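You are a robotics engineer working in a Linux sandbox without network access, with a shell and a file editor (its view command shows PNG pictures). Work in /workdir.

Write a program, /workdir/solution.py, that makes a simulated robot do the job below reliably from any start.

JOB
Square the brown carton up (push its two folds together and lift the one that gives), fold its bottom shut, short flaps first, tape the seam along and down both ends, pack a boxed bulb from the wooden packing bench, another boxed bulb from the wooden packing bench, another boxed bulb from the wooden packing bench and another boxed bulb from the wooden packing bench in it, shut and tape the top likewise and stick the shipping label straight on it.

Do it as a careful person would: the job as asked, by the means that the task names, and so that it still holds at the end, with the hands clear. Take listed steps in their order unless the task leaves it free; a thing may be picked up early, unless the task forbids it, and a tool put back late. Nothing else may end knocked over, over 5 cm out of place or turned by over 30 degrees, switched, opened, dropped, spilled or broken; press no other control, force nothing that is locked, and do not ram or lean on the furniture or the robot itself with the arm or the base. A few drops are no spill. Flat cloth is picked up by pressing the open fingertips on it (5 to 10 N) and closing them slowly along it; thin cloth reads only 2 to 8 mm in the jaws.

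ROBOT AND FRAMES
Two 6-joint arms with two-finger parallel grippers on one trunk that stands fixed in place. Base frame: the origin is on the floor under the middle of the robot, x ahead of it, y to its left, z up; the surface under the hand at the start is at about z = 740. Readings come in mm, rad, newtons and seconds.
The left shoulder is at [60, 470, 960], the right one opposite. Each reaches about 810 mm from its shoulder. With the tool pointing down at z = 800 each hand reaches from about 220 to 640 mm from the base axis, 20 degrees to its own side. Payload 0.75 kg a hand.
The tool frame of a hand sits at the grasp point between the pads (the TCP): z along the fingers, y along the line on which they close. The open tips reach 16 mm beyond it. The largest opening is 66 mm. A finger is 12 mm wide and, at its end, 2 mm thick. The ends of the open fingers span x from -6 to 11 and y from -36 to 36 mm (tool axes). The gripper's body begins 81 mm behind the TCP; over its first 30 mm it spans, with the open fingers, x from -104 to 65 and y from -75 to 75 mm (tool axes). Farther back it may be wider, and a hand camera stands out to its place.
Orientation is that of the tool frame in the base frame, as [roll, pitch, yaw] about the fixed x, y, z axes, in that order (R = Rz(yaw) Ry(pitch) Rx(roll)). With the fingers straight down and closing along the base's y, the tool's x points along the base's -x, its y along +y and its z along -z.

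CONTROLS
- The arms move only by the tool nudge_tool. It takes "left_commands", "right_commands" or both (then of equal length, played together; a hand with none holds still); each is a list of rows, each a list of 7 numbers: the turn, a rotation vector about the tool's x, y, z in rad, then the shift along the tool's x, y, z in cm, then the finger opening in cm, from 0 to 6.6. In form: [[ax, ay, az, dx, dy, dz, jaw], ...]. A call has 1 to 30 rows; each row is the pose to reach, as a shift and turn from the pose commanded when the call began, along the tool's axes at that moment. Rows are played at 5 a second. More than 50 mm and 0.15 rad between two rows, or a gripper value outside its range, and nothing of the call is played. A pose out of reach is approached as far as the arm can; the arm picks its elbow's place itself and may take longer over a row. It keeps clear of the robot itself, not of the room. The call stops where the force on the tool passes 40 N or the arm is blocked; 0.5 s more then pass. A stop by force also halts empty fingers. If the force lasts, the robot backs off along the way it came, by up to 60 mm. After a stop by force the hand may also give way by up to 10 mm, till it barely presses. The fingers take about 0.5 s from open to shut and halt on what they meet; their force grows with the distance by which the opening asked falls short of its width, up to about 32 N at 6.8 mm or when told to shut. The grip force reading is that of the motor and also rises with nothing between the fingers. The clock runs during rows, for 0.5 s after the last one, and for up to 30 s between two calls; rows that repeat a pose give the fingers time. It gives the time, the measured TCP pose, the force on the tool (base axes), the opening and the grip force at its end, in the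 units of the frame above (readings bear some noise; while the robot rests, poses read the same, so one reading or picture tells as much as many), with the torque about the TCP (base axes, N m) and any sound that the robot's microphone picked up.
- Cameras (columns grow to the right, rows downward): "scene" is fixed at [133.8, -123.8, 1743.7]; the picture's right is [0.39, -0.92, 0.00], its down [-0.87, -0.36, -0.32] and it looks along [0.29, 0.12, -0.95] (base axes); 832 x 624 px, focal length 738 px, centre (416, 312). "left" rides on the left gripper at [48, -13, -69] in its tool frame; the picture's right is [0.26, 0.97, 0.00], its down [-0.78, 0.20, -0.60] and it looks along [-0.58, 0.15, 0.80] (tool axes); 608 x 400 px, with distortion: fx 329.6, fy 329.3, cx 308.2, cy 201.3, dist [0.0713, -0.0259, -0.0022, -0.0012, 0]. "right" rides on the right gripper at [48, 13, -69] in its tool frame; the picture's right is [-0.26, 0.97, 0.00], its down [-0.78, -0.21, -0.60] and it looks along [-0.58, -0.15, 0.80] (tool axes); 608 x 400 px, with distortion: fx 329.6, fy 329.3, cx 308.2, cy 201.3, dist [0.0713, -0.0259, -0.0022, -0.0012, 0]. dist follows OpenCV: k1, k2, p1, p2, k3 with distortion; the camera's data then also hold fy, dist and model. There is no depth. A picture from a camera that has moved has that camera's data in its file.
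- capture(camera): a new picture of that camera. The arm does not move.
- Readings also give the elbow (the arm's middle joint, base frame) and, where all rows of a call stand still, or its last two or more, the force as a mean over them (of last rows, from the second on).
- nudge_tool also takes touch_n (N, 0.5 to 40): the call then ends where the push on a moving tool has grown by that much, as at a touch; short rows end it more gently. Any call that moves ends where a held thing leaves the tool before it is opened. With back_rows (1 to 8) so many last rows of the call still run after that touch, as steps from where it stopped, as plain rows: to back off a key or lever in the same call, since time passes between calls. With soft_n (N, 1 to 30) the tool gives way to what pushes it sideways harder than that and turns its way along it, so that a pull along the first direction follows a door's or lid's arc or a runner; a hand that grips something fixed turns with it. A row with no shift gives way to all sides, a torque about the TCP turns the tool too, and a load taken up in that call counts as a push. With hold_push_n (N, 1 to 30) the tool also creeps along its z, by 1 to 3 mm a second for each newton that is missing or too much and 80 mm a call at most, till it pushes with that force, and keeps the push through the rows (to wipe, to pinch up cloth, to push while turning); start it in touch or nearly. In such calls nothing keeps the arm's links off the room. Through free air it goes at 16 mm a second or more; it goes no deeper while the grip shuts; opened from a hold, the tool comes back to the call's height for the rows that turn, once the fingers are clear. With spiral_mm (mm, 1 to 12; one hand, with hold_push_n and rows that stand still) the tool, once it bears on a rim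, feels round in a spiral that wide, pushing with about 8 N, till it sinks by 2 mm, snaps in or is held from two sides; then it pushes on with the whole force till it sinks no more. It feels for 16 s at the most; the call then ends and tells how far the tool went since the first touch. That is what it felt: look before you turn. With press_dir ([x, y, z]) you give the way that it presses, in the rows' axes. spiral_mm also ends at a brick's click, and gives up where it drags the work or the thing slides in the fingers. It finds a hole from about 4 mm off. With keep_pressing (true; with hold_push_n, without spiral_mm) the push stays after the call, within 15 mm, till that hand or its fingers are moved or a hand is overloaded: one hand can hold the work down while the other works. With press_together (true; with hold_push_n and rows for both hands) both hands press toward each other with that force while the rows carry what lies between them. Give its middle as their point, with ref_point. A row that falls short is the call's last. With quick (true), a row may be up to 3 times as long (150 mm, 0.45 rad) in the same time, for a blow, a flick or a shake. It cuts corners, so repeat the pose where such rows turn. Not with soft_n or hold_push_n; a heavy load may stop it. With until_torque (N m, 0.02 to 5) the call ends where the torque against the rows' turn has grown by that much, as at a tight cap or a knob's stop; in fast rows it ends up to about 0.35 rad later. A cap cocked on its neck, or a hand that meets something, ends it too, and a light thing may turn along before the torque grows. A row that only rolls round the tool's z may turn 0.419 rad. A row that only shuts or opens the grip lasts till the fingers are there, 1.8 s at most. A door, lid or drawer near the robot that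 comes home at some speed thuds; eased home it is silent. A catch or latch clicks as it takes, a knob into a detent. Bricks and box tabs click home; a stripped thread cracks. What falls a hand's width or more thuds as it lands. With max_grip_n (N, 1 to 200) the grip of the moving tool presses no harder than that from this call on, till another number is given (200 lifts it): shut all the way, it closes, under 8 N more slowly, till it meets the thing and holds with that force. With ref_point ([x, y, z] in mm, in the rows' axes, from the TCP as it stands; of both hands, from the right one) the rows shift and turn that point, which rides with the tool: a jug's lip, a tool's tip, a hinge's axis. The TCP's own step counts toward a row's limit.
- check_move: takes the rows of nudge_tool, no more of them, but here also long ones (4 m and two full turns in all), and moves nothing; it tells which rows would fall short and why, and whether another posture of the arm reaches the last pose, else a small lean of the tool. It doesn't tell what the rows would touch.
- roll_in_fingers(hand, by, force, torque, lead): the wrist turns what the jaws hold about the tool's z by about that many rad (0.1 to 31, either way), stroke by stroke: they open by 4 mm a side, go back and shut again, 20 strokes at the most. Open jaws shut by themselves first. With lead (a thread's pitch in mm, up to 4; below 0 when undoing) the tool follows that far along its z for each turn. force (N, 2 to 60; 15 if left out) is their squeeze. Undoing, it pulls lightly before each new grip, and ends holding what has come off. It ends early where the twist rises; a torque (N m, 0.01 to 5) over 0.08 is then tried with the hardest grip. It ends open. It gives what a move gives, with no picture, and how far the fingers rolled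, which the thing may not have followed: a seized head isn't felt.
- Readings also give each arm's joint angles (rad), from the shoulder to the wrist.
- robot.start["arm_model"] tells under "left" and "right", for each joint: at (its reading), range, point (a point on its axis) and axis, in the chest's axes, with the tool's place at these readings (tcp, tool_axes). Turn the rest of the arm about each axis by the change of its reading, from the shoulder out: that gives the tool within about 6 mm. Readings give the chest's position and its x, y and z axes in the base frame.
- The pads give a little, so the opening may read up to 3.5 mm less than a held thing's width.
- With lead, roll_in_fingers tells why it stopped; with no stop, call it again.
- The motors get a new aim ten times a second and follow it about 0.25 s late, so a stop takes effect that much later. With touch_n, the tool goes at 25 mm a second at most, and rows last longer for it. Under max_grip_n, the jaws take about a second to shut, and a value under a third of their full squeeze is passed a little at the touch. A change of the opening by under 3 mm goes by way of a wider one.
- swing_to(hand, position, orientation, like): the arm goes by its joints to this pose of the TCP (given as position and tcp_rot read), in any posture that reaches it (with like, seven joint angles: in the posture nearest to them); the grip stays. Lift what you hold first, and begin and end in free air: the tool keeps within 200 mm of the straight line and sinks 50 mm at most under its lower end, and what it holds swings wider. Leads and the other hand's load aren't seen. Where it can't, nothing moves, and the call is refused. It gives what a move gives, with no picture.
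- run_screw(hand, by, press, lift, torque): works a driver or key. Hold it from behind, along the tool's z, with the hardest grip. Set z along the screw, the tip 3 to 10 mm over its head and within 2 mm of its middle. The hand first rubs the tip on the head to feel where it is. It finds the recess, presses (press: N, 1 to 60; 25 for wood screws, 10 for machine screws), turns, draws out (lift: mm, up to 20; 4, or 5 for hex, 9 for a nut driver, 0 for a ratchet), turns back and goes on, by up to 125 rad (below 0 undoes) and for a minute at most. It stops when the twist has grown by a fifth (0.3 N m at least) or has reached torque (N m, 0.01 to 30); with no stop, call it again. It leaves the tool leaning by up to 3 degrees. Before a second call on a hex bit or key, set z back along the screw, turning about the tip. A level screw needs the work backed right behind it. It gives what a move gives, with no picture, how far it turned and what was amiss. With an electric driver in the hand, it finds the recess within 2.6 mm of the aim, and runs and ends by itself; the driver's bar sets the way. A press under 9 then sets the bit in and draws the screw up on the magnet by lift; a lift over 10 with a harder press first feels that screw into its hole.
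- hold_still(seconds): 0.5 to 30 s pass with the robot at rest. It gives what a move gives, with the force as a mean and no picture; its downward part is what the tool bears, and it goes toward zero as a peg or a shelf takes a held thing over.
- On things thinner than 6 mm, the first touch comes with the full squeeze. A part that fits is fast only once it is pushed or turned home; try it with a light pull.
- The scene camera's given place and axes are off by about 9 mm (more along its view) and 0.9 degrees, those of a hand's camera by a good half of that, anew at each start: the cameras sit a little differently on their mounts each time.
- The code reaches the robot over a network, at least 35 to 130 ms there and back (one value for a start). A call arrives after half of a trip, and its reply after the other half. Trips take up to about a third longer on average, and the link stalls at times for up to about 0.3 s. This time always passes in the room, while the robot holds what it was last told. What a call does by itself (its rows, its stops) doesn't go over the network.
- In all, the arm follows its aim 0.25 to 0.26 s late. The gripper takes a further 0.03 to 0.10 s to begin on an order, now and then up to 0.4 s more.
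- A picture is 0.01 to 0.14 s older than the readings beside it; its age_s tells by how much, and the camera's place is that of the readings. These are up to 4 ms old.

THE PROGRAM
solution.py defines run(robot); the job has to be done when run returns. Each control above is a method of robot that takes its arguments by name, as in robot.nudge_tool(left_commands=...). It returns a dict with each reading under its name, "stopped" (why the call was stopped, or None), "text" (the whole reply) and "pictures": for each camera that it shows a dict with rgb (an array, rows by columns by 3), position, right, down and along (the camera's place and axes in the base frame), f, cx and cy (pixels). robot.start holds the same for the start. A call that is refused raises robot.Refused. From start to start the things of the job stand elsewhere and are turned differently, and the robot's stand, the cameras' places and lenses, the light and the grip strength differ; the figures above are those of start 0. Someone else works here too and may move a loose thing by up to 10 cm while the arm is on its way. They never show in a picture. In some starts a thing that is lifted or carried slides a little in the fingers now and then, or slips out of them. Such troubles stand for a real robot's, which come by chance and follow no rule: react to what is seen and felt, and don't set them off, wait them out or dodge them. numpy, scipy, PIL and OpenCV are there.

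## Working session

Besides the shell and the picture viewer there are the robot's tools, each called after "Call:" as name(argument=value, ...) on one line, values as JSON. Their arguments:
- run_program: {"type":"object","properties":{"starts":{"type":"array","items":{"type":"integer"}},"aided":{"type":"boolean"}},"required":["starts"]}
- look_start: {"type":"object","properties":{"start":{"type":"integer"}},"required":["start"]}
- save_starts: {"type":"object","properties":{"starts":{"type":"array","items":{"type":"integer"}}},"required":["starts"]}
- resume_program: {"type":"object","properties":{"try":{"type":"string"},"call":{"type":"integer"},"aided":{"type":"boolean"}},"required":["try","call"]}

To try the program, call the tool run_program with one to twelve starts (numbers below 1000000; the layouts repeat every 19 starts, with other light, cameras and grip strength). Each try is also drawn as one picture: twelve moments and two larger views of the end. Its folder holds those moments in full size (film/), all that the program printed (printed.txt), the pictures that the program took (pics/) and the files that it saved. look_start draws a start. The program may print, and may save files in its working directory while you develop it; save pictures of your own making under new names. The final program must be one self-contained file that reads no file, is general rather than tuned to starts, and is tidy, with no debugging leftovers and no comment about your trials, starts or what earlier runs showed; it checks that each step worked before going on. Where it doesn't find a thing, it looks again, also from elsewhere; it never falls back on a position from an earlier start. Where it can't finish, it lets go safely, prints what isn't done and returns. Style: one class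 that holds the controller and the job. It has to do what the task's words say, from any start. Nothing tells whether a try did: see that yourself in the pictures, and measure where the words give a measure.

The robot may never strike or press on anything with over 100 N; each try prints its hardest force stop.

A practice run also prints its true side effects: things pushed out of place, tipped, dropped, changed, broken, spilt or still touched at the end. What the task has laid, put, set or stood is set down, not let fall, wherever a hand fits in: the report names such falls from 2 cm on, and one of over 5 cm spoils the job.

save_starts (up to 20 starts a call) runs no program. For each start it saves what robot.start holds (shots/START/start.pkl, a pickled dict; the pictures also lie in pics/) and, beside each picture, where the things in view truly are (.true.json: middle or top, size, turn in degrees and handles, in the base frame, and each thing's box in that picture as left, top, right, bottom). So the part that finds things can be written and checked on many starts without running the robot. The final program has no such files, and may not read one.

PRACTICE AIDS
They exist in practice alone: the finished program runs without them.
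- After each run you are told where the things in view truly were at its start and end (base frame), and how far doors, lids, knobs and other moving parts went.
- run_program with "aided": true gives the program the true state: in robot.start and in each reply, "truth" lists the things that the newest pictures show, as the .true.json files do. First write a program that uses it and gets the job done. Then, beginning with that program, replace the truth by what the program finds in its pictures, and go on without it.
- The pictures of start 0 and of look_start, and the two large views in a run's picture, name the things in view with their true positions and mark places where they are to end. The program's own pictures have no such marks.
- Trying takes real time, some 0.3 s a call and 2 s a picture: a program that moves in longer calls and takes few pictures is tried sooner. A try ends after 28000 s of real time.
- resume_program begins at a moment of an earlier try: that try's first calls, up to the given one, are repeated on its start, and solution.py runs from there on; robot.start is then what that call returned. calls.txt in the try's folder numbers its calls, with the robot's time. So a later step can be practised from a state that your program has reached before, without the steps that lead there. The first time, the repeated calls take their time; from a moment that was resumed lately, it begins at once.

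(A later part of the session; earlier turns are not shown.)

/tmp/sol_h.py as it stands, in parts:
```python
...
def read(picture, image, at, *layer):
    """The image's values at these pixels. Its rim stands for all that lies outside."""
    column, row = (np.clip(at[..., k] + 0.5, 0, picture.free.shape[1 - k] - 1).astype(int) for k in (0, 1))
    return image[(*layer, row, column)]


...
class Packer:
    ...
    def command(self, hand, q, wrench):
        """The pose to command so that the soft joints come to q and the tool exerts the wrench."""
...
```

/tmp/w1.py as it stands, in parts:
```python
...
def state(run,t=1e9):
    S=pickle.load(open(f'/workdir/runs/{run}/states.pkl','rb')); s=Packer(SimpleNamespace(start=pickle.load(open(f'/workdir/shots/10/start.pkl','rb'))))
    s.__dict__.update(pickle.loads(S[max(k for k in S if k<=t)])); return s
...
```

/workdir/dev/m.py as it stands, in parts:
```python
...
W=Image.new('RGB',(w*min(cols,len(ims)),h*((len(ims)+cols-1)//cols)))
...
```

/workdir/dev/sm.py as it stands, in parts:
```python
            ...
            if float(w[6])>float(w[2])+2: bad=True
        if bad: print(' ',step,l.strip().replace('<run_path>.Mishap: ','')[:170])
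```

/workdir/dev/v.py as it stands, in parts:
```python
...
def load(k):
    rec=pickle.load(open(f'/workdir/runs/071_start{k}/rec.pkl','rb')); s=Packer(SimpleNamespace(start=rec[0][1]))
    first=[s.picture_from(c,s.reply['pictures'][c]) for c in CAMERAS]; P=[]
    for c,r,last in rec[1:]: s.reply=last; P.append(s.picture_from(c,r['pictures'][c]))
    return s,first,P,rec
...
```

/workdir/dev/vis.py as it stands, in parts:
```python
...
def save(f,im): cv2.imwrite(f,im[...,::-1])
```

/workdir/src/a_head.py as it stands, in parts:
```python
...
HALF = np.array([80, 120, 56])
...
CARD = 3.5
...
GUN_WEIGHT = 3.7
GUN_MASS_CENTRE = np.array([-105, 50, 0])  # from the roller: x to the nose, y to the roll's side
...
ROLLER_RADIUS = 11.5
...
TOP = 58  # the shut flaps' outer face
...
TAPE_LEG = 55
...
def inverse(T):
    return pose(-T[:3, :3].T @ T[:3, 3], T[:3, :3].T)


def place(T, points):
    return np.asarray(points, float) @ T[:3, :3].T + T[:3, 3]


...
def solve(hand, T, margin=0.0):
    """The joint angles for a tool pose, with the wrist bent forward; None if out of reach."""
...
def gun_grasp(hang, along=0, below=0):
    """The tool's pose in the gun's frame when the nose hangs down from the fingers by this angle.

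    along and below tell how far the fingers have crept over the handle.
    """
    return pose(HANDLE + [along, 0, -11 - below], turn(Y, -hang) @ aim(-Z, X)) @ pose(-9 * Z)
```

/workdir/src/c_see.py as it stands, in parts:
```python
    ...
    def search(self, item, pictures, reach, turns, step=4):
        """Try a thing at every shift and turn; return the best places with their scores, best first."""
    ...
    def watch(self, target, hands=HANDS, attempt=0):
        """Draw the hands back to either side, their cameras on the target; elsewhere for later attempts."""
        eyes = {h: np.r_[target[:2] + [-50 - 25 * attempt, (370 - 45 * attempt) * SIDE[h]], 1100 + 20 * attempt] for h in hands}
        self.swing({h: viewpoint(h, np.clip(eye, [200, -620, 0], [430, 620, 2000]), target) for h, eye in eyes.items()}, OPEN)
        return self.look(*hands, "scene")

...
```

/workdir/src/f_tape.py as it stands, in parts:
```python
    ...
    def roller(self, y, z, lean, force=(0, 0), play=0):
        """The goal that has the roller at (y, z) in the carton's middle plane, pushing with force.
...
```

```bash
cd /workdir; for k in 36 38 39 40 41 42 43 44; do echo "#### $k"; grep -E "^== (10|22) |gun in hand|^     true|roller \[.*believed|RETREAT|tape shows|STOP|snap|out of reach|UNREACH|slid|shift gun" runs/095_start$k/log.txt | sed -E 's/believed \[[^]]*\]//; s/<run_path>.Mishap: //; s/ +/ /g' | sed -n '/^== 10/,$p' | awk '/^ roller/{printf "  r%s", substr($0,8); next} /^ true/{printf "  T%s\n", $2 $3; next} /gun in hand/{printf "\n G %s %s %s", $4,$5,$7; next} {print}' | cut -c1-220 | head -32; done
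```

```text
#### 36
== 10 tape the bottom 444.5

 G True 0.89 78.7  T[79.3-0.5

 G True 0.89 68.5  T[69.-0.1
  r [ 4.4 76.6] True hang 68.5 true [5 -156 73] [68 0]  r [10.2 71.2] True hang 68.9 true [9 -80 69] [69 -1]  r [ 7.3 72.9] True hang 71.5 true [8 -79 69] [72 -6] >> heard: snap
 >> heard: snap
 tape shows True
== 22 tape the top 1111.1

 G True 0.92 78.3  T[78.9-0.1

 G True 0.88 66.5  T[66.9-0.3
  r [ 3.5 75.1] True hang 66.5 true [7 -160 70] [67 0]  r [ 0.9 69.4] True hang 66.6 true [3 -77 67] [65 -1]  r [-3.1 71.1] True hang 66.8 true [0 -70 67] [67 -3] >> heard: snap
 tape shows True
#### 38
== 10 tape the bottom 494.3

 G True 0.86 71.1  T[71.1-0.2
  r [-3. 75.9] True hang 71.1 true [2 -160 71] [72 0]  r [ 8.5 71.9] True hang 70.5 true [13 -85 69] [73 -1]  r [ 6.3 73.8] True hang 72.7 true [11 -84 69] [74 -6] >> heard: snap, rip
 >> heard: snap
 tape shows True
== 22 tape the top 1149.9

 G True 0.91 74.0  T[74.8-0.3
  r [-1.5 79.6] True hang 74.0 true [2 -163 74] [74 0]  r [ 3.6 70.6] True hang 73.4 true [8 -80 67] [74 0]  r [ 1.8 71.7] True hang 74.3 true [7 -81 68] [75 -5] >> heard: snap, rip
 >> heard: snap, rip, snap
 tape shows True
#### 39
== 10 tape the bottom 473.6

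 G True 0.88 73.2  T[73.10.8
  r [-3.2 79.2] True hang 73.2 true [-1 -160 75] [72 0]  r [ 7.7 71.9] True hang 72.6 true [9 -87 69] [73 -2]  r [ 5.1 72.9] True hang 74.6 true [8 -85 69] [74 -6] >> heard: snap, rip
 >> heard: snap
 tape shows False
RETREAT the pictures show that it did not work []

 G True 0.87 70.9  T[70.50.6
  r [ 0.6 72.3] True hang 70.9 true [6 -160 68] [70 0]  r [10.6 54.2] True hang 70.5 true [13 -83 69] [71 -1]  r [ 6.8 54.3] True hang 73.3 true [9 -84 69] [73 -7] >> heard: snap, rip
 >> heard: snap
 tape shows False
RETREAT the pictures show that it did not work []

 G True 0.83 68.7  T[67.-0.3
  r [11.3 66.4] True hang 68.7 true [13 -161 60] [67 0]  r [14.7 99.6] True hang 71.5 true [17 -85 68] [69 -2]  r [15.5 53. ] True hang 75.4 true [17 -88 68] [73 -7]UNREACHABLE right 10 14 [243 -57 1183] [ 0.37 -0.1 -0.9
RETREAT a pose is out of reach ['tape:1568', 'run_tape:1524', 'roll:1474', 'move:1926', 'move:625', 'follow:622', 'play:1842', 'play:584']
 tape shows True
== 22 tape the top 1516.5
 >> shift gun (498 -570 -87) 1.0

 G True 0.9 72.8  T[72.70.5
  r [ 5.5 70.8] True hang 72.8 true [8 -162 66] [74 0] >> heard: snap, rip
 >> heard: snap, rip, rip
  r [ 6.6 68.8] True hang 74.0 true [7 -84 67] [73 -1]  r [ 4.2 70.6] True hang 75.7 true [7 -84 67] [76 -7] >> heard: snap, rip, snap, rip
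 >> heard: snap
 tape shows True
#### 40
== 10 tape the bottom 498.4

 G True 0.87 73.1  T[72.90.
  r [-3.4 81.1] True hang 73.1 true [1 -163 76] [73 0]  r [10.6 71. ] True hang 71.9 true [12 -87 69] [74 -1]  r [ 6. 71.8] True hang 74.7 true [11 -87 69] [76 -7] >> heard: snap
 tape shows True
== 22 tape the top 1174.6

 G True 0.92 74.6  T[74.9-0.3
  r [-1.6 79.4] True hang 74.6 true [1 -161 74] [75 0]  r [ 2.5 70.4] True hang 74.2 true [5 -86 67] [75 -1]  r [ 0.9 71.4] True hang 74.9 true [6 -85 68] [76 -6] >> heard: snap, rip
 >> heard: snap, rip, snap
 tape shows True
#### 41
== 10 tape the bottom 605.4

 G False 0.62 68.0  T[92.6-0.1

 G True 0.67 89.3  T[92.5-0.1

 G True 0.91 57.8  T[58.3-0.6
  r [ 2. 74.9] True hang 57.8 true [13 -159 71] [59 0] >> heard: snap, rip
  r [-14.8 72.2] True hang 57.7 true [-7 -85 69] [55 -2]  r [-13.6 73.1] True hang 53.8 true [-6 -83 69] [52 -6] >> heard: snap
 tape shows False
RETREAT the pictures show that it did not work []

 G True 0.83 66.0  T[64.4-0.5
  r [10.9 66.6] True hang 66.0 true [19 -157 64] [64 0]  r [11.5 51.6] True hang 68.5 true [15 -81 69] [65 -1]  r [ 9.1 53.8] True hang 71.5 true [15 -79 69] [69 -7] >> heard: snap, rip
 >> heard: snap
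 tape shows True
== 22 tape the top 1471.4

 G True 0.8 85.5  T[86.8-0.1

 G True 0.81 64.3  T[65.1-0.5
  r [ 1. 74.8] True hang 64.3 true [9 -162 70] [64 -1]  r [ 1.9 71.1] True hang 63.9 true [11 -83 67] [64 -1]  r [-3. 71.3] True hang 64.4 true [5 -75 67] [65 -3] >> heard: snap
 tape shows True
#### 42
== 10 tape the bottom 466.5

 G True 0.87 78.5  T[77.90.3

 G True 0.87 71.9  T[71.6-0.5
  r [-0.4 73.8] True hang 71.9 true [-5 -171 70] [71 0]  r [ 6.6 70.1] True hang 71.2 true [2 -92 69] [72 -2]  r [ 4.8 71.6] True hang 73.0 true [2 -89 69] [74 -7] >> heard: snap
 tape shows True
== 22 tape the top 1125.4

 G False 0.51 68.0  T[54.-0.1

 G True 0.6 49.4  T[54.10.7
  r [ 7.2 78.6] True hang 49.4 true [9 -168 75] [54 0] >> heard: snap, rip, snap, rip
 >> heard: snap, rip
  r [-22. 70.1] True hang 50.8 true [-22 -81 68] [47 0]  r [-22.7 71. ] True hang 46.9 true [-23 -80 68] [44 -3] >> heard: snap
 STOP stopped in row 16 (right hand): the arm was blocked; the commanded pose is now the measured one
RETREAT the arm was stopped ['tape:1569', 'put_gun_back:1545', 'swing:637', 'follow:622', 'play:1842', 'play:598']
 STOP stopped in row 7 (right hand): the arm was blocked; the commanded pose is now the measured one
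RETREAT a pose is out of reach ['bring:1686', 'shift_carton:1218', 'carry:1202', 'swing:635']
RETREAT a pose is out of reach ['bring:1686', 'shift_carton:1218', 'carry:1202', 'swing:635']
RETREAT a pose is out of reach ['bring:1686', 'shift_carton:1218', 'carry:1202', 'swing:635']
RETREAT a pose is out of reach ['bring:1686', 'shift_carton:1218', 'carry:1202', 'swing:635']
#### 43
== 10 tape the bottom 470.9
UNREACHABLE right 2 12 [489 -481 877] [ 0.22 0.01 -0.98] wrist 402.0
RETREAT a pose is out of reach ['tape:1566', 'fetch_gun:1421', 'take_gun:1384', 'move:1926', 'move:625', 'follow:622', 'play:1842', 'play:584']

 G True 0.92 80.9  T[81.20.4

 G True 0.85 61.6  T[61.90.
  r [ 1.7 70.7] True hang 61.6 true [12 -159 68] [62 0]  r [ 7.4 71.5] True hang 61.5 true [16 -78 69] [62 -1]  r [ 6.4 72.3] True hang 63.5 true [14 -78 69] [64 -6] >> heard: snap
 tape shows True
== 22 tape the top 1173.2

 G True 0.64 67.7  T[71.70.2
  r [-1.9 76.4] True hang 67.7 true [14 -157 73] [71 1]  r [32.7 72. ] True hang 67.1 true [42 -79 69] [78 -1]  r [28.7 72.3] True hang 71.0 true [42 -79 70] [82 -6] >> heard: snap
 >> slid

 G True 0.76 107.2  T[107.2.4

 G True 0.8 100.0  T[99.91.2

 G True 0.85 91.3  T[91.70.6

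 G True 0.83 91.0  T[90.91.3
RETREAT it is not to be seen ['see_carton:1690', 'find_carton:907', 'find:1880', 'find:895']
RETREAT it is not to be seen ['see_carton:1690', 'find_carton:907', 'find:1880', 'find:895']
RETREAT it is not to be seen ['see_carton:1690', 'find_carton:907', 'find:1880', 'find:895']
RETREAT it is not to be seen ['see_carton:1690', 'find_carton:907', 'find:1880', 'find:895']
RETREAT it is not to be seen ['see_carton:1690', 'find_carton:907', 'find:1880', 'find:895']
#### 44
== 10 tape the bottom 443.2

 G True 0.92 59.0  T[59.-0.3
  r [ 2.9 78.4] True hang 59.0 true [7 -166 74] [59 -1]  r [ 4.6 73.1] True hang 59.1 true [8 -87 69] [59 0]  r [ 1.6 73.8] True hang 60.3 true [7 -87 69] [61 -5] >> heard: snap
 tape shows True
== 22 tape the top 1096.3

 G True 0.88 71.3  T[71.20.2
  r [-1.6 79.4] True hang 71.3 true [5 -165 74] [71 0]  r [ 2.2 71.6] True hang 70.7 true [12 -90 68] [71 -1]  r [-4.2 71.2] True hang 71.3 true [6 -78 67] [72 -2] >> heard: snap
 tape shows True
```

```bash
cd /workdir; cat dev/m.py | head -30; cat /tmp/w1.py | head -60; grep -n "capture" runs/095_start45/calls.txt | awk '{print $1,$2,$3,$4,$5,$6}' | sed -n '75,125p' | tr '\n' ';' | cut -c1-2500; ls runs/095_start45/pics | tail -3
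```

```text
#!/usr/bin/env python3
import sys,glob,os
from PIL import Image, ImageDraw
# m.py run cols scale crop|- ids... (ids: number, 'all', 'scene', 'left', 'right', or a file name in the run)
run,cols,sc,crop=sys.argv[1],int(sys.argv[2]),float(sys.argv[3]),sys.argv[4]
d=sorted(glob.glob(f'/workdir/runs/{run}*'))[0] if run!='last' else sorted(glob.glob('/workdir/runs/*'))[-1]
if os.path.exists('/tmp/m.png'): os.remove('/tmp/m.png')
fs=[]
for i in sys.argv[5:]:
    if i.isdigit(): fs+=glob.glob(f'{d}/pics/{int(i):03d}_*.png')
    elif i=='all': fs+=sorted(glob.glob(f'{d}/pics/*.png'))
    elif i in('scene','left','right'): fs+=sorted(glob.glob(f'{d}/pics/*{i}.png'))
    else: fs+=sorted(glob.glob(f'{d}/{i}'))
ims=[]
for f in fs:
    im=Image.open(f).convert('RGB')
    if f.endswith(('_left.png','_right.png')): im=im.rotate(180)
    elif crop!='-': im=im.crop(tuple(int(x) for x in crop.split(',')))
    im=im.resize((int(im.width*sc),int(im.height*sc)),Image.LANCZOS)
    ImageDraw.Draw(im).text((3,3),f.split('/')[-1],fill=(255,255,0)); ims.append(im)
w=max(i.width for i in ims); h=max(i.height for i in ims)
W=Image.new('RGB',(w*min(cols,len(ims)),h*((len(ims)+cols-1)//cols)))
for j,im in enumerate(ims): W.paste(im,((j%cols)*w,(j//cols)*h))
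W.save('/tmp/m.png'); print(W.size)
exec(open('/workdir/dev/v.py').read())
def state(run,t=1e9):
    S=pickle.load(open(f'/workdir/runs/{run}/states.pkl','rb')); s=Packer(SimpleNamespace(start=pickle.load(open(f'/workdir/shots/10/start.pkl','rb'))))
    s.__dict__.update(pickle.loads(S[max(k for k in S if k<=t)])); return s
def pic(s,run,n): return develop(filepic(s,glob.glob(f'/workdir/runs/{run}/pics/{n:03d}_*.png')[0]))
def nums(R,c): return [int(os.path.basename(f)[:3]) for f in sorted(glob.glob(f'/workdir/runs/{R}/pics/*{c}.png'))]
295:295 598.4 s capture  ;296:296 598.6 s capture  ;299:299 606.1 s capture  ;307:307 621.5 s capture  ;308:308 621.7 s capture  ;309:309 621.9 s capture  ;312:312 631.0 s capture  ;316:316 643.3 s capture  ;326:326 670.9 s capture  ;327:327 671.4 s capture  ;331:331 682.4 s capture  ;337:337 693.0 s capture  ;339:339 694.2 s capture  ;343:343 698.7 s capture  ;348:348 715.8 s capture  ;351:351 718.4 s capture  ;360:360 734.0 s capture  ;362:362 737.6 s capture  ;367:367 748.9 s capture  ;369:369 750.0 s capture  ;378:378 774.8 s capture  ;391:391 816.2 s capture  ;392:392 816.4 s capture  ;393:393 816.6 s capture  ;403:403 831.9 s capture  ;407:407 844.1 s capture  ;417:417 872.1 s capture  ;418:418 872.5 s capture  ;422:422 884.4 s capture  ;428:428 894.8 s capture  ;430:430 896.0 s capture  ;434:434 900.5 s capture  ;436:436 901.6 s capture  ;441:441 918.6 s capture  ;444:444 921.2 s capture  ;453:453 936.7 s capture  ;455:455 937.6 s capture  ;457:457 941.2 s capture  ;459:459 942.3 s capture  ;464:464 953.2 s capture  ;466:466 954.3 s capture  ;481:481 984.6 s capture  ;496:496 1024.1 s capture  ;497:497 1024.2 s capture  ;498:498 1024.4 s capture  ;508:508 1040.9 s capture  ;509:509 1041.0 s capture  ;510:510 1041.2 s capture  ;520:520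 1058.3 s capture  ;521:521 1058.4 s capture  ;522:522 1058.6 s capture  ;
555_right.png
556_scene.json
556_scene.png
```

```bash
cd /workdir; sed -n '/^== 22 /,/slid/p' runs/095_start43/log.txt | cut -c1-160 | grep -v "locate\|hover" | head -30; echo; sed -n '/^== 22 /,/RETREAT/p' runs/095_start42/log.txt | cut -c1-160 | grep -v "locate\|hover" | head -34
```

```text
== 22 tape the top 1173.2
   T: btf=50 carton[452 -148 797]y-44t90
   gun (697 -555 -11) (703 -548 -10)
   confirm gun_s (698 -555 -10) d [ 0.3 -0.2] 0.1 fit 0.86 88 tint 1.0 [86 85 85]
   grip right 22.3 6.8
   grip right 23.2 23.4
   gun in hand True 0.64 hang 67.7 at [-218.7   34.   -11.9]
     true [71.7  0.2  1.4] [-220.    38.3  -15.4] roller err [ 9.1 -4.5 -5.7]
   hold [-2 -2 2] z 73.1 F [1 -3 22]
   T: btf=90 ftf=90 ltf=90 rtf=90
   roller [-1.9 76.4] True believed [   3.2 -160.3   74.2] hang 67.7 true [14 -157 73] [71 1]
   feel [-1.6 -0.9  3.1] along -219.7 true roller [45 -135 6] hang,pry [80 -7]
   T: carton[452 -147 797]y-44t90
   roller [32.7 72. ] True believed [  6.3 -77.2  70. ] hang 67.1 true [42 -79 69] [78 -1]
   roller [28.7 72.3] True believed [  4.9 -57.8  64.2] hang 71.0 true [42 -79 70] [82 -6]
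   hold [0 1 0] z 68.2 F [2 -2 24]
   T: btf=53
   feel [-2.  -7.   0.4] along -219.7 true roller [28 -45 69] hang,pry [83 -7]
   feel [-1.7 -6.1 -0.3] along -220.5 true roller [28 31 69] hang,pry [83 -6]
   T: btf=50
   feel [0.8 1.2 5.2] along -220.4 true roller [18 136 39] hang,pry [82 7]
   feel [1.5 0.4 7.1] along -220.4 true roller [19 138 37] hang,pry [82 8]
   >> heard: snap
   T: btf=72 carton[685 -523 797]y-72t90 ftf=55 ltf=89 rtf=89
   >> slid

== 22 tape the top 1125.4
   T: carton[425 -162 797]y-45t90 ftf=50
   gun (573 -588 4) (573 -599 2)
   confirm gun_s (574 -586 4) d [1.2 1.8] -0.6 fit 0.79 85 tint 1.0 [79 75 75]
   grip right 22.2 8.9
   grip right 22.2 21.6
   gun in hand False 0.51 hang 68.0 at [-218.   34.  -11.]
     true [54.  -0.1  1. ] [-217.6   24.6  -13.7] roller err [-47.6  10.   30.3]
   gun in hand True 0.6 hang 49.4 at [-216.4   34.   -11.6]
     true [54.1  0.7  1.3] [-217.4   24.6  -14.4] roller err [ 10.3   7.2 -10.3]
   hold [-2 -1 3] z 73.6 F [0 -3 22]
   T: btf=90 ftf=90 ltf=90 rtf=90
   roller [ 7.2 78.6] True believed [   4.1 -160.5   75.2] hang 49.4 true [9 -168 75] [54 0]
   T: carton[424 -162 797]y-45t90
   feel [3.1 5.5 2.3] along -216.4 true roller [-3 -147 0] hang,pry [54 -9]
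   >> heard: snap, rip, snap, rip
   feel [2.9 5.4 1.8] along -216.4 true roller [-7 -152 -1] hang,pry [53 -10]
   >> heard: snap, rip
   roller [-22.   70.1] True believed [  7.7 -74.   69.1] hang 50.8 true [-22 -81 68] [47 0]
   roller [-22.7  71. ] True believed [  0.9 -60.3  66.3] hang 46.9 true [-23 -80 68] [44 -3]
   hold [0 1 0] z 67.6 F [2 1 22]
   feel [-5.3 -4.9 -2.8] along -216.4 true roller [-29 -56 68] hang,pry [40 -7]
   >> heard: snap
   feel [-5.7 -3.1 -5.8] along -213.8 true roller [-58 16 70] hang,pry [33 -9]
   feel [-6.  -2.9 -5.9] along -207.8 true roller [-76 13 71] hang,pry [28 -9]
   T: btf=53
   feel [  6.3 -14.2   8. ] along -202.2 true roller [-77 119 34] hang,pry [25 8]
   feel [  5.7 -15.9   8.8] along -202.2 true roller [-80 121 31] hang,pry [24 9]
   feel [  6.8 -12.   11. ] along -202.2 true roller [-79 128 31] hang,pry [24 10]
   T: btf=52 carton[388 -410 797]y45t90 ftf=52 ltf=87 rtf=87
t1318.7 put_gun_back:1545 r [379 -547 942] e[3 13 5] F[-1 1 -2] j24.2
   STOP stopped in row 16 (right hand): the arm was blocked; the commanded pose is now the measured one
RETREAT <run_path>.Mishap: the arm was stopped ['tape:1569', 'put_gun_back:1545', 'swing:637', 'follow:622', 'play:1842', 'play:598']
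```

```bash
cd /workdir; cat > dev/after.py <<'EOF'
#!/usr/bin/env python3
# after.py run_startK : picture numbers of watch() triples (left,right,scene) with index
import sys,glob,os,json
d=f'/workdir/runs/{sys.argv[1]}'
fs=sorted(glob.glob(d+'/pics/*.png')); n=[(int(os.path.basename(f)[:3]),os.path.basename(f)[4:-4]) for f in fs]
calls=[l.split() for l in open(d+'/calls.txt')]
print([ (a[0],) for a,b,c in zip(n,n[1:],n[2:]) if (a[1],b[1],c[1])==('left','right','scene')][:0], len(n))
print(json.load(open(fs[30][:-4]+'.json')).keys())
EOF
python3 dev/after.py 095_start45; ls runs/095_start45/pics/*.png | sed -n '330,400p' | xargs -n1 basename | tr '\n' ' '; sed -n '385,394p' runs/095_start45/calls.txt
```

```text
[] 128
dict_keys(['position', 'right', 'down', 'along', 'f', 'cx', 'cy', 'fy', 'dist', 'model', 'age_s'])
385 798.1 s nudge_tool
386 800.0 s nudge_tool
387 806.7 s nudge_tool
388 813.3 s nudge_tool
389 815.1 s nudge_tool
390 816.2 s hold_still
391 816.2 s capture
392 816.4 s capture
393 816.6 s capture
394 821.2 s swing_tobasename: missing operand
Try 'basename --help' for more information.
```

```bash
cd /workdir; cat > dev/pn.py <<'EOF'
#!/usr/bin/env python3
# pn.py run_startK t0 t1 : pictures with their times
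import sys,glob,os
d=f'/workdir/runs/{sys.argv[1]}'
fs=[os.path.basename(f)[:-4] for f in sorted(glob.glob(d+'/pics/*.png')) if not os.path.basename(f).startswith('000')]
ts=[float(l.split()[1]) for l in open(d+'/calls.txt') if 'capture' in l]
print(len(fs),len(ts),' '.join(f'{f}@{t:.0f}' for f,t in zip(fs,ts) if float(sys.argv[2])<=t<=float(sys.argv[3])))
EOF
python3 dev/pn.py 095_start45 660 830; grep -n "^==" runs/095_start39/log.txt | sed -n 11,13p; python3 dev/pn.py 095_start39 530 900
```

```text
125 125 357_left@671 358_left@671 362_scene@682 368_left@693 370_left@694 374_scene@699 379_left@716 382_left@718 391_scene@734 393_scene@738 398_scene@749 400_scene@750 409_right@775 423_left@816 424_right@816 425_scene@817
56:== 10 tape the bottom 473.6
145:== 11 turn the carton over 1047.8
154:== 12 turn the carton over 1103.9
204 204 275_left@545 276_left@546 281_scene@556 287_left@567 289_left@568 293_scene@574 298_left@591 301_left@594 311_scene@612 313_scene@613 315_scene@616 320_scene@628 322_scene@629 324_scene@631 333_right@657 347_left@697 348_right@697 349_scene@698 359_right@713 362_right@723 372_left@751 373_left@751 377_scene@762 383_left@773 385_left@774 389_scene@779 394_left@796 397_left@800 406_scene@817 408_scene@820 413_scene@832 415_scene@834 417_scene@835 426_right@861
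```

```bash
cd /workdir; python3 dev/m.py 095_start45 3 0.8 150,150,750,550 423 424 425; cp /tmp/m.png /tmp/a.png; python3 dev/m.py 095_start39 3 0.8 150,150,750,550 347 348 349; python3 -c "
from PIL import Image
a,b=Image.open('/tmp/a.png'),Image.open('/tmp/m.png'); W=Image.new('RGB',(a.width,a.height*2)); W.paste(a,(0,0)); W.paste(b,(0,a.height)); W.save('/tmp/m.png')"
```

```text
(1458, 320)
(1458, 320)
```

View /tmp/m.png

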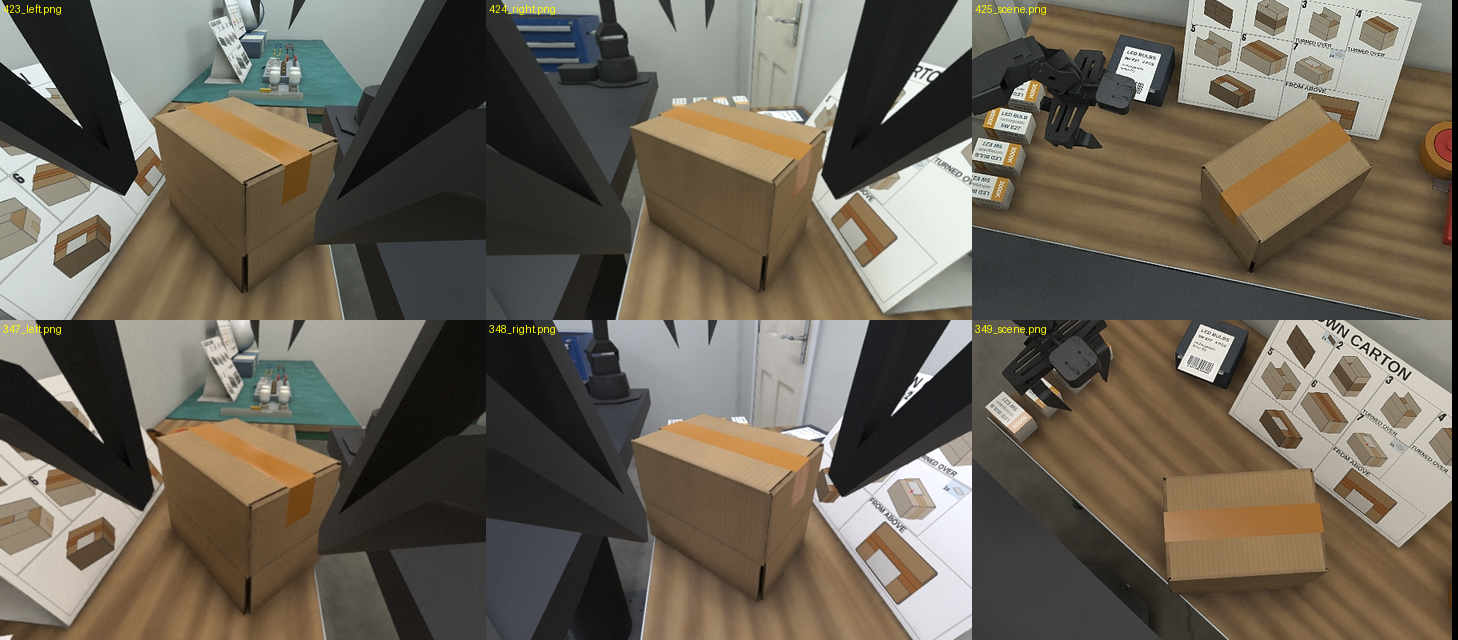

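```bash
cd /workdir; cat > dev/lat2.py <<'EOF'
#!/usr/bin/env python3
import sys,glob,re
for d in sorted(glob.glob(f'/workdir/runs/{sys.argv[1]}_start*')):
    o=None
    for l in open(d+'/log.txt'):
        if l.startswith('==') or 'RETREAT' in l or 'tape shows' in l:
            if o and '|' in o: print(o, '' if 'shows True' in l else l[:22].strip())
            o=None
        if l.startswith('== 10') : side='b'
        if l.startswith('== 22') : side='t'
        m=re.search(r'gun in hand True (\S+) hang (\S+)',l)
        if m: o=f'{d.split("start")[1]}{side} f{m[1]} h{float(m[2]):.0f}'
        m=re.search(r'^     true \[ *(\S+).*\[(\S+) +(\S+) +(\S+) *\] roller',l)
        if m and o: o+=f'/{float(m[1]):.0f} ac{float(m[4]):.0f}'
        m=re.search(r'roller \[ *(\S+) .*true \[(\S+) (\S+) (\S+)\] \[(\S+) (\S+)\]',l)
        if m and o and 'believed' in l: o+=f' |c{float(m[1]):.0f}:{m[2]}({m[5]})'
        m=re.search(r'feel .*true roller \[(\S+) (\S+) (\S+)\] hang,pry \[(\S+) (\S+)\]',l)
        if m and o: o+=f' |{m[1]}({m[4]})'
        if 'snap' in l and o: o+=' S'*l.count('snap')
EOF
ls runs | grep -E "^(08[5-9]|09[0-5])" | sed 's/_start.*//' | uniq -c | tr '\n' ' '; echo; python3 dev/lat2.py 091; echo; python3 dev/lat2.py 095
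```

```text
     10 085       1 086       1 087      10 088       1 089       1 090      10 091       1 092       1 093       8 094      10 095 
19b f0.87 h72/72 ac-17 |4(75) |10(75) |9(75) |4(74) |3(73) |0(73) |-1(73) |-1(72) S tape shows False
19b f0.91 h76/77 ac-15 |0(78) |3(77) |4(78) |2(78) |1(78) |0(78) |-1(77) S S 
19t f0.88 h68/68 ac-17 |3(70) S |3(68) |1(68) |9(71) |9(71) |8(70) S S S S 
20b f0.92 h74/74 ac-14 |2(75) |7(75) |6(75) |6(74) |1(74) |2(75) S |3(75) S RETREAT <run_path>.Mis
22b f0.91 h72/72 ac-15 |7(74) |6(74) |11(73) |11(74) |10(74) |8(74) |4(73) |1(72) |3(73) |5(73) S tape shows False
22b f0.92 h72/73 ac-16 |10(75) |6(74) |13(74) |12(74) |12(74) |8(74) |8(74) |3(72) |3(73) |5(73) S tape shows False
22b f0.9 h71/71 ac-14 |7(73) |8(73) |12(73) |11(72) |11(73) |5(72) |5(72) |5(72) |5(72) |4(71) S tape shows False
22b f0.9 h72/72 ac-14 |8(74) |8(74) |12(74) |12(74) |12(74) |5(74) |8(74) |5(73) |4(73) |7(74) S tape shows False
22b f0.88 h70/71 ac-14 |6(72) |6(72) |13(72) |13(72) |12(72) |3(71) |2(71) S |3(71) |5(72) |3(71) S 
22t f0.9 h70/70 ac-14 |8(72) S |7(72) S |8(71) |7(71) |12(73) |14(74) |13(74) S S S 
24b f0.86 h72/72 ac-11 |11(75) |9(76) |9(76) |9(76) |11(76) |25(78) |26(77) |31(79) |30(79) |31(79) S tape shows False
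24b f0.86 h72/72 ac-16 |7(75) |2(73) |3(73) |5(75) |2(74) S 
24t f0.89 h73/73 ac-13 |5(75) |3(74) |6(74) |2(75) |4(75) S 
26b f0.79 h70/71 ac-10 |15(75) |25(76) |23(76) S |21(76) |25(78) |25(77) |24(77) |24(78) |24(77) RETREAT <run_path>.Mis
31b f0.86 h73/74 ac-14 |2(76) |-1(74) |1(74) |0(75) |1(75) S 
31t f0.87 h73/73 ac-13 |4(76) |3(76) S |5(75) |4(75) |4(75) |6(76) |6(76) S |4(76) 
33b f0.82 h64/64 ac-16 |4(66) |-2(64) |1(65) |5(67) |7(68) |6(67) S S 
33t f0.8 h65/65 ac-18 |0(67) |-4(65) |-2(65) |10(69) |11(69) S |8(69) S 

36b f0.89 h68/69 ac-17 |c4:5(68) |2(70) |c10:9(69) |c7:8(72) |-2(72) |-2(72) |-3(74) |-2(74) S |0(74) S 
36t f0.88 h66/67 ac-16 |c4:7(67) |3(68) |c1:3(65) |c-3:0(67) |2(66) |4(66) |10(69) |9(69) S 
37b f0.91 h73/73 ac-15 |c6:-2(73) |-14(73) |c8:-1(73) |c5:0(76) |-6(76) |-3(76) |-4(76) |-5(76) |-5(76) RETREAT <run_path>.Mis
38b f0.86 h71/71 ac-13 |c-3:2(72) |4(73) |c8:13(73) |c6:11(74) |2(75) |3(75) |3(77) |3(76) |5(77) S S 
38t f0.91 h74/75 ac-16 |c-2:2(74) |5(76) |c4:8(74) |c2:7(75) |1(76) |4(76) |3(77) |4(76) |5(77) S S S 
39b f0.88 h73/73 ac-14 |c-3:-1(72) |2(74) |c8:9(73) |c5:8(74) |-2(74) |-2(74) |0(75) |-1(76) |-1(76) |0(76) S S tape shows False
39b f0.87 h71/70 ac-11 |c1:6(70) |4(72) |c11:13(71) |c7:9(73) |-1(73) |0(73) |1(75) |2(75) |4(75) S S tape shows False
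39b f0.83 h69/67 ac5 |c11:13(67) |-5(67) |-4(67) |c15:17(69) |c16:17(73) |3(74) |2(74) |3(74) RETREAT <run_path>.Mis
39t f0.9 h73/73 ac-13 |c6:8(74) |1(76) S |1(76) S |c7:7(73) |c4:7(76) |1(76) |2(76) |6(79) |5(78) |6(78) S S S 
40b f0.87 h73/73 ac-13 |c-3:1(73) |5(74) |c11:12(74) |c6:11(76) |0(76) |1(76) |1(78) |3(78) |3(77) S 
40t f0.92 h75/75 ac-14 |c-2:1(75) |4(77) |c2:5(75) |c1:6(76) |3(76) |4(76) |5(77) |5(77) |6(78) S S S 
41b f0.91 h58/58 ac-16 |c2:13(59) |3(58) S |c-15:-7(55) |c-14:-6(52) |-3(50) |-5(49) |-18(45) |-21(43) S |-22(43) tape shows False
41b f0.83 h66/64 ac5 |c11:19(64) |1(64) |0(64) |c12:15(65) |c9:15(69) |6(69) |7(69) |3(71) |2(70) |3(70) S S 
41t f0.81 h64/65 ac-16 |c1:9(64) |7(66) |c2:11(64) |c-3:5(65) |6(65) |7(65) |10(66) |10(66) S 
42b f0.87 h72/72 ac-12 |c-0:-5(71) |-3(74) |-5(73) |c7:2(72) |c5:2(74) |-4(74) |-4(74) |-1(76) |0(76) S 
42t f0.6 h49/54 ac-14 |c7:9(54) |-3(54) S S |-7(53) S |c-22:-22(47) |c-23:-23(44) |-29(40) S |-58(33) |-76(28) |-77(25) |-80(24) |-79(24) RETREAT <run_path>.Mis
43b f0.85 h62/62 ac-12 |c2:12(62) |10(63) |c7:16(62) |c6:14(64) |8(66) |6(65) |9(67) |6(67) |9(67) S 
44b f0.92 h59/59 ac-8 |c3:7(59) |5(60) |c5:8(59) |c2:7(61) |6(61) |6(61) |9(63) |12(63) |11(63) S 
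44t f0.88 h71/71 ac-10 |c-2:5(71) |2(72) |3(72) |c2:12(71) |c-4:6(72) |4(71) |5(71) |9(73) |9(73) |8(72) S 
45b f0.89 h71/71 ac-10 |c-2:6(71) |3(72) |c1:6(71) |c-3:5(71) |5(71) |4(71) |9(73) |9(73) S tape shows False
45b f0.85 h55/56 ac-9 |c0:11(55) |-3(53) |-6(52) |c-30:-22(47) |c-29:-21(45) S |-32(39) |-33(38) |-83(27) |-97(23) |-9(45) |-11(44) RETREAT <run_path>.Mis
```

```bash
cd /workdir; for f in $(grep -l "snap" runs/0[6-8]*/log.txt | tail -40); do grep -B1 "heard: snap" $f | grep -q "^t[0-9]" && echo $f; done | tail -3; f=$(for f in $(grep -l "snap" runs/0[5-8]*/log.txt); do grep -B1 "heard: snap" $f | grep -q "^t[0-9].*roll" && echo $f; done | tail -1); echo $f; grep -B4 -A3 "heard: snap" $f | cut -c1-150 | tail -24; grep -n "heard" src/*.py | cut -c1-160; sed -n 1520,1540p solution.py
```

```text
src/b_ctrl.py:15:        self.heard = []
src/b_ctrl.py:104:        self.heard += [line for line in self.reply["text"].splitlines() if "heard: " in line]
src/h.py:92:            if l and l!=L["stopped"] and not l.startswith(('left_','right_','time','chest','left joints allow','right joints allow','stops so far','
        self.press_down("left", at_side, HOLD_PRESS + 3)
        for y in (-40, 35):
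            feel(y, TOP + r, 64, *on_top)
        roll((end - 15, TOP + r, 64, *on_top), speed=35)
        roll((end, TOP + r, 64, *on_top), (end + 6, TOP + r - 2, 64, (0, -4), -1), speed=8)
        for wider in (1, 8, 14):
            roll((end + r + 3 + wider, TOP + 2 - wider, 63, (0, 0), -1),
                 (end + r + 5 + wider, TOP - 8 - wider, 56, (0, 0), 0.3), speed=30, spin=0.25)
            roll((end + r + 1, TOP - 16 - wider, 54, (-1, 0), 0.5), (end + r, TOP - 21 - wider / 2, 52, *on_near), speed=12)
            if miss_at(end + r, TOP - 21)[2] < 14:
                break
        feel(end + r, TOP - 24, 50, *on_near)
        roll((end + r, TOP - 32, 43, *on_near), (end + r, low, 40, *on_near))
        roll((end + r, low, 60, (-4.5, 0), 1), spin=0.2)
        roll((end + r + 12, low, 62), (end + r + 10, TOP + r + 12, 76), speed=50, spin=0.3)
        self.move("left", at_side(), at_side(60), speed=60)
        self.park("left")
        roll((-end - 35, TOP + r + 20, 76), speed=150)
        self.move("right", self.beside_carton() @ self.held)

    def put_gun_back(self):
```

```bash
cd /workdir; ls runs/095_start37/film | head -20; python3 dev/pn.py 095_start37 560 640;  python3 dev/pn.py 095_start43 1215 1330
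```

```text
00_0s.png
01_52s.png
02_80s.png
03_167s.png
04_237s.png
05_307s.png
06_439s.png
07_516s.png
08_574s.png
09_591s.png
10_649s.png
11_733s.png
94 94 310_scene@574 312_scene@578 317_scene@589 319_scene@590 321_scene@591 330_right@601 338_left@617 339_right@617 340_scene@617 343_left@623 344_right@623 345_scene@623
214 214 599_right@1220 609_left@1251 610_left@1252 615_scene@1262 621_left@1273 623_left@1274 627_scene@1279 632_left@1296 635_left@1299 644_scene@1315 646_scene@1318 651_scene@1330
```

```bash
cd /workdir; cat > /tmp/q.py <<'EOF'
exec(open('/tmp/w1.py').read())
for run,t in (('095_start37',445),('095_start39',480),('095_start38',1150),('095_start39',1520)):
    s=state(run,t); s.load['right']=(GUN_WEIGHT,np.zeros(3)); end=HALF[1]+CARD/2; r=ROLLER_RADIUS; low=TOP-TAPE_LEG
    print(run,s.near_edge.round(),s.carton[:3,3].round(),s.error['right'][:6].round(3))
    for h in (58,64,70,74,76,78,80):
        s.held=gun_grasp(h); s.load['right']=(GUN_WEIGHT,place(inverse(s.held),GUN_MASS_CENTRE)); o=[]
        for w in ((-end-40,TOP+16,88),(-end-25,low,92),(-end-r,low,92,(6,0),-1),(0,TOP+r,64,(0,-9),-1),(end,TOP+r,64,(0,-9),-1),(end+r,TOP-24,50,(-6,0),1),(end+r,TOP-32,43,(-6,0),1),(end+r,low,40,(-6,0),1),(end+r+10,TOP+r+12,76),(-end-35,TOP+r+20,76)):
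            T,wr,_=s.roller(*w); q=solve('right',T)
            if q is None: o.append('   None   '); continue
            s.angles['right']=q; s.slack['right']=np.zeros(6); q2=solve('right',s.command('right',q,wr))
            o.append(f'{q[2]:.1f}/{q[4]:.2f}'+('*' if q2 is None else ' ')+' ')
        print(h,*o)
EOF
python3 /tmp/q.py; grep -n "def station" -A8 src/d_job.py
```

```text
095_start37 200.0 [368.   7. 876.] [ 0.   0.   0.  -0.  -0.1 -0. ]
58 1.2/1.55   1.6/1.26   1.6/1.17      None       None       None       None       None       None    0.6/1.91  
64 1.1/1.65   1.5/1.34   1.5/1.25      None       None       None       None       None       None       None   
70 1.0/1.77   1.4/1.43   1.4/1.34      None       None       None       None       None       None       None   
74 0.9/1.85   1.3/1.50   1.4/1.41      None       None       None       None       None       None       None   
76 0.8/1.90   1.3/1.53   1.3/1.44      None       None       None       None       None       None       None   
78 0.8/1.94   1.3/1.56   1.3/1.47      None       None       None       None       None       None       None   
80 0.7/1.99   1.2/1.60   1.3/1.51      None       None       None       None       None       None       None   
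095_start39 250.0 [384. -24. 876.] [ 0.   0.  -0.  -0.1  0.   0. ]
58 1.3/1.49   1.6/1.21   1.6/1.12      None       None       None       None       None       None    0.8/1.81  
64 1.2/1.61   1.5/1.30   1.6/1.21      None       None       None       None       None       None    0.6/1.97  
70 1.0/1.73   1.4/1.40   1.5/1.32      None       None       None       None       None       None       None   
74 0.9/1.81   1.4/1.47   1.4/1.39      None       None       None       None       None       None       None   
76 0.9/1.86   1.4/1.51   1.4/1.42      None       None       None       None       None       None       None   
78 0.8/1.90   1.3/1.54   1.3/1.46      None       None       None       None       None       None       None   
80 0.8/1.95   1.3/1.58   1.3/1.50      None       None       None       None       None       None       None   
095_start38 205.0 [382.  11. 798.] [ 0.  0. -0. -0.  0.  0.]
58 1.5/1.34   1.8/1.07   1.8/0.97      None       None       None       None       None       None    1.0/1.67  
64 1.4/1.42   1.7/1.13   1.7/1.03      None       None       None       None       None       None    0.9/1.78  
70 1.3/1.51   1.6/1.20   1.7/1.10      None       None       None       None       None       None    0.8/1.90  
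74 1.3/1.57   1.6/1.26   1.6/1.16      None       None       None       None       None       None    0.6/1.99  
76 1.2/1.61   1.5/1.29   1.6/1.19      None       None       None       None       None       None    0.6/2.04  
78 1.2/1.64   1.5/1.32   1.6/1.22      None       None       None       None       None       None    0.5/2.09  
80 1.2/1.67   1.5/1.35   1.5/1.25      None       None       None       None       None       None    0.4/2.17  
095_start39 250.0 [383. -12. 798.] [ 0.   0.  -0.  -0.1  0.   0. ]
58 1.6/1.28   1.8/1.01   1.8/0.91      None       None       None       None       None       None    1.2/1.59  
64 1.5/1.37   1.8/1.08   1.8/0.99      None       None       None       None       None       None    1.1/1.69  
70 1.4/1.47   1.7/1.17   1.7/1.07      None       None       None       None       None       None    0.9/1.81  
74 1.3/1.53   1.6/1.23   1.7/1.14      None       None       None       None       None       None    0.8/1.89  
76 1.3/1.57   1.6/1.26   1.6/1.17      None       None       None       None       None       None    0.8/1.93  
78 1.2/1.60   1.6/1.29   1.6/1.21      None       None       None       None       None       None    0.7/1.98  
80 1.2/1.64   1.5/1.33   1.6/1.24      None       None       None       None       None       None    0.7/2.03  
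10:    def station(self, height):
11-        """Where the gun can reach down both ends of the carton."""
12-        return flat(0.55 * self.near_edge + 247, -215, BENCH + height, 46)
13-
14-    # ------------------------------------------------------------------ the bulbs
15-
16-    def around_bulb(self, index):
17-        """What a hand has to keep clear of at a bulb: the label's feeder, the carton and the other bulbs."""
18-        boxes = [(self.label @ pose([8, 0, -38]), [66, 60, 38])]
```

```bash
cd /workdir; sed -i 's/s=state(run,t); /s=state(run,t); s.carton=s.station(s.carton[2,3]-BENCH); /' /tmp/q.py; python3 /tmp/q.py
```

```text
095_start37 200.0 [ 357. -215.  876.] [ 0.   0.   0.  -0.  -0.1 -0. ]
58 1.2/1.40   1.5/1.21   1.5/1.27   1.5/1.30   1.3/1.48   1.3/1.68   1.3/1.74   1.3/1.73   1.3/1.47   1.3/1.28  
64 1.1/1.54   1.4/1.33   1.4/1.39   1.4/1.44   1.2/1.61   1.2/1.79   1.1/1.84   1.2/1.83   1.2/1.61   1.2/1.42  
70 0.9/1.69   1.3/1.45   1.3/1.51   1.3/1.57   1.1/1.75   1.0/1.90   1.0/1.96   1.0/1.94   1.0/1.75   1.1/1.57  
74 0.8/1.80   1.2/1.54   1.2/1.60   1.2/1.67   1.0/1.84   0.9/1.98   0.9/2.04   0.9/2.02   0.9/1.85   1.0/1.67  
76 0.7/1.85   1.2/1.58   1.1/1.64   1.2/1.71   0.9/1.89   0.9/2.03   0.8/2.08   0.9/2.06   0.9/1.90   0.9/1.72  
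78 0.7/1.92   1.1/1.62   1.1/1.68   1.1/1.76   0.8/1.94   0.8/2.07   0.8/2.12   0.8/2.10   0.8/1.96   0.9/1.78  
80 0.6/1.98   1.1/1.67   1.1/1.73   1.1/1.80   0.8/2.00   0.8/2.11   0.7/2.17*  0.7/2.14*  0.7/2.01   0.8/1.83  
095_start39 250.0 [ 385. -215.  876.] [ 0.   0.  -0.  -0.1  0.   0. ]
58 1.1/1.44   1.4/1.24   1.4/1.30   1.5/1.27   1.3/1.45   1.3/1.63   1.3/1.68   1.3/1.68   1.3/1.44   1.2/1.30  
64 0.9/1.59   1.3/1.36   1.2/1.42   1.4/1.42   1.2/1.59   1.2/1.74   1.2/1.79   1.2/1.78   1.1/1.59   1.1/1.45  
70 0.7/1.77   1.1/1.49   1.1/1.56   1.2/1.56   1.0/1.73   1.0/1.86   1.0/1.91   1.0/1.89   1.0/1.74   0.9/1.60  
74 0.5/1.91   1.0/1.59   1.0/1.65   1.2/1.66   0.9/1.83   0.9/1.94   0.9/1.99   0.9/1.97   0.9/1.85   0.8/1.72  
76 0.4/2.01   1.0/1.63   1.0/1.70   1.1/1.70   0.9/1.88   0.9/1.99   0.8/2.03   0.9/2.01   0.8/1.90   0.8/1.77  
78    None    0.9/1.68   0.9/1.75   1.1/1.75   0.8/1.94   0.8/2.03   0.8/2.08   0.8/2.05   0.7/1.96   0.7/1.83  
80    None    0.9/1.73   0.9/1.80   1.0/1.80   0.7/1.99   0.8/2.08   0.7/2.12   0.8/2.10   0.7/2.03   0.6/1.90  
095_start38 205.0 [ 360. -215.  798.] [ 0.  0. -0. -0.  0.  0.]
58 1.5/1.14   1.7/0.98   1.7/1.05   1.8/1.07   1.6/1.26   1.5/1.53   1.4/1.61   1.4/1.61   1.6/1.23   1.6/1.01  
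64 1.4/1.26   1.6/1.08   1.6/1.15   1.7/1.20   1.5/1.37   1.4/1.63   1.3/1.70   1.3/1.70   1.5/1.35   1.5/1.15  
70 1.3/1.39   1.5/1.20   1.5/1.27   1.6/1.33   1.4/1.49   1.3/1.73   1.2/1.80   1.2/1.80   1.4/1.47   1.4/1.28  
74 1.2/1.48   1.5/1.28   1.5/1.34   1.5/1.41   1.3/1.57   1.2/1.80   1.1/1.87   1.1/1.87   1.3/1.56   1.4/1.38  
76 1.2/1.52   1.4/1.32   1.4/1.38   1.5/1.45   1.3/1.62   1.2/1.83   1.1/1.91   1.1/1.91   1.3/1.60   1.3/1.42  
78 1.1/1.57   1.4/1.36   1.4/1.42   1.5/1.50   1.2/1.66   1.1/1.87   1.0/1.95   1.0/1.94   1.2/1.65   1.3/1.47  
80 1.1/1.61   1.4/1.40   1.3/1.46   1.4/1.54   1.2/1.70   1.1/1.91   1.0/1.98   1.0/1.98   1.2/1.69   1.3/1.51  
095_start39 250.0 [ 385. -215.  798.] [ 0.   0.  -0.  -0.1  0.   0. ]
58 1.4/1.17   1.6/1.00   1.6/1.08   1.8/1.04   1.6/1.22   1.5/1.48   1.5/1.56   1.4/1.57   1.6/1.20   1.6/1.02  
64 1.3/1.29   1.5/1.11   1.5/1.18   1.7/1.17   1.5/1.35   1.4/1.58   1.3/1.66   1.3/1.66   1.5/1.33   1.5/1.16  
70 1.2/1.43   1.4/1.23   1.4/1.30   1.6/1.31   1.4/1.47   1.3/1.69   1.2/1.76   1.2/1.76   1.4/1.46   1.3/1.30  
74 1.1/1.52   1.3/1.32   1.3/1.38   1.5/1.40   1.3/1.56   1.2/1.76   1.1/1.83   1.1/1.83   1.3/1.55   1.3/1.40  
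76 1.0/1.57   1.3/1.36   1.3/1.43   1.5/1.44   1.3/1.60   1.2/1.80   1.1/1.87   1.1/1.87   1.2/1.60   1.2/1.44  
78 1.0/1.62   1.3/1.40   1.3/1.47   1.4/1.49   1.2/1.64   1.1/1.84   1.0/1.91   1.0/1.91   1.2/1.64   1.2/1.49  
80 0.9/1.67   1.2/1.44   1.2/1.51   1.4/1.53   1.2/1.69   1.1/1.88   1.0/1.95   1.0/1.94   1.2/1.69   1.1/1.54  
```

```bash
cd /workdir; python3 dev/pn.py 095_start43 560 640 | cut -c1-300; python3 dev/m.py 095_start43 3 0.8 150,150,750,550 609 621 623 627 632 644
```

```text
214 214 297_right@561 308_left@592 309_left@593 317_left@600 318_left@601 322_scene@612 328_left@622 330_left@623 334_scene@628
(1458, 640)
```

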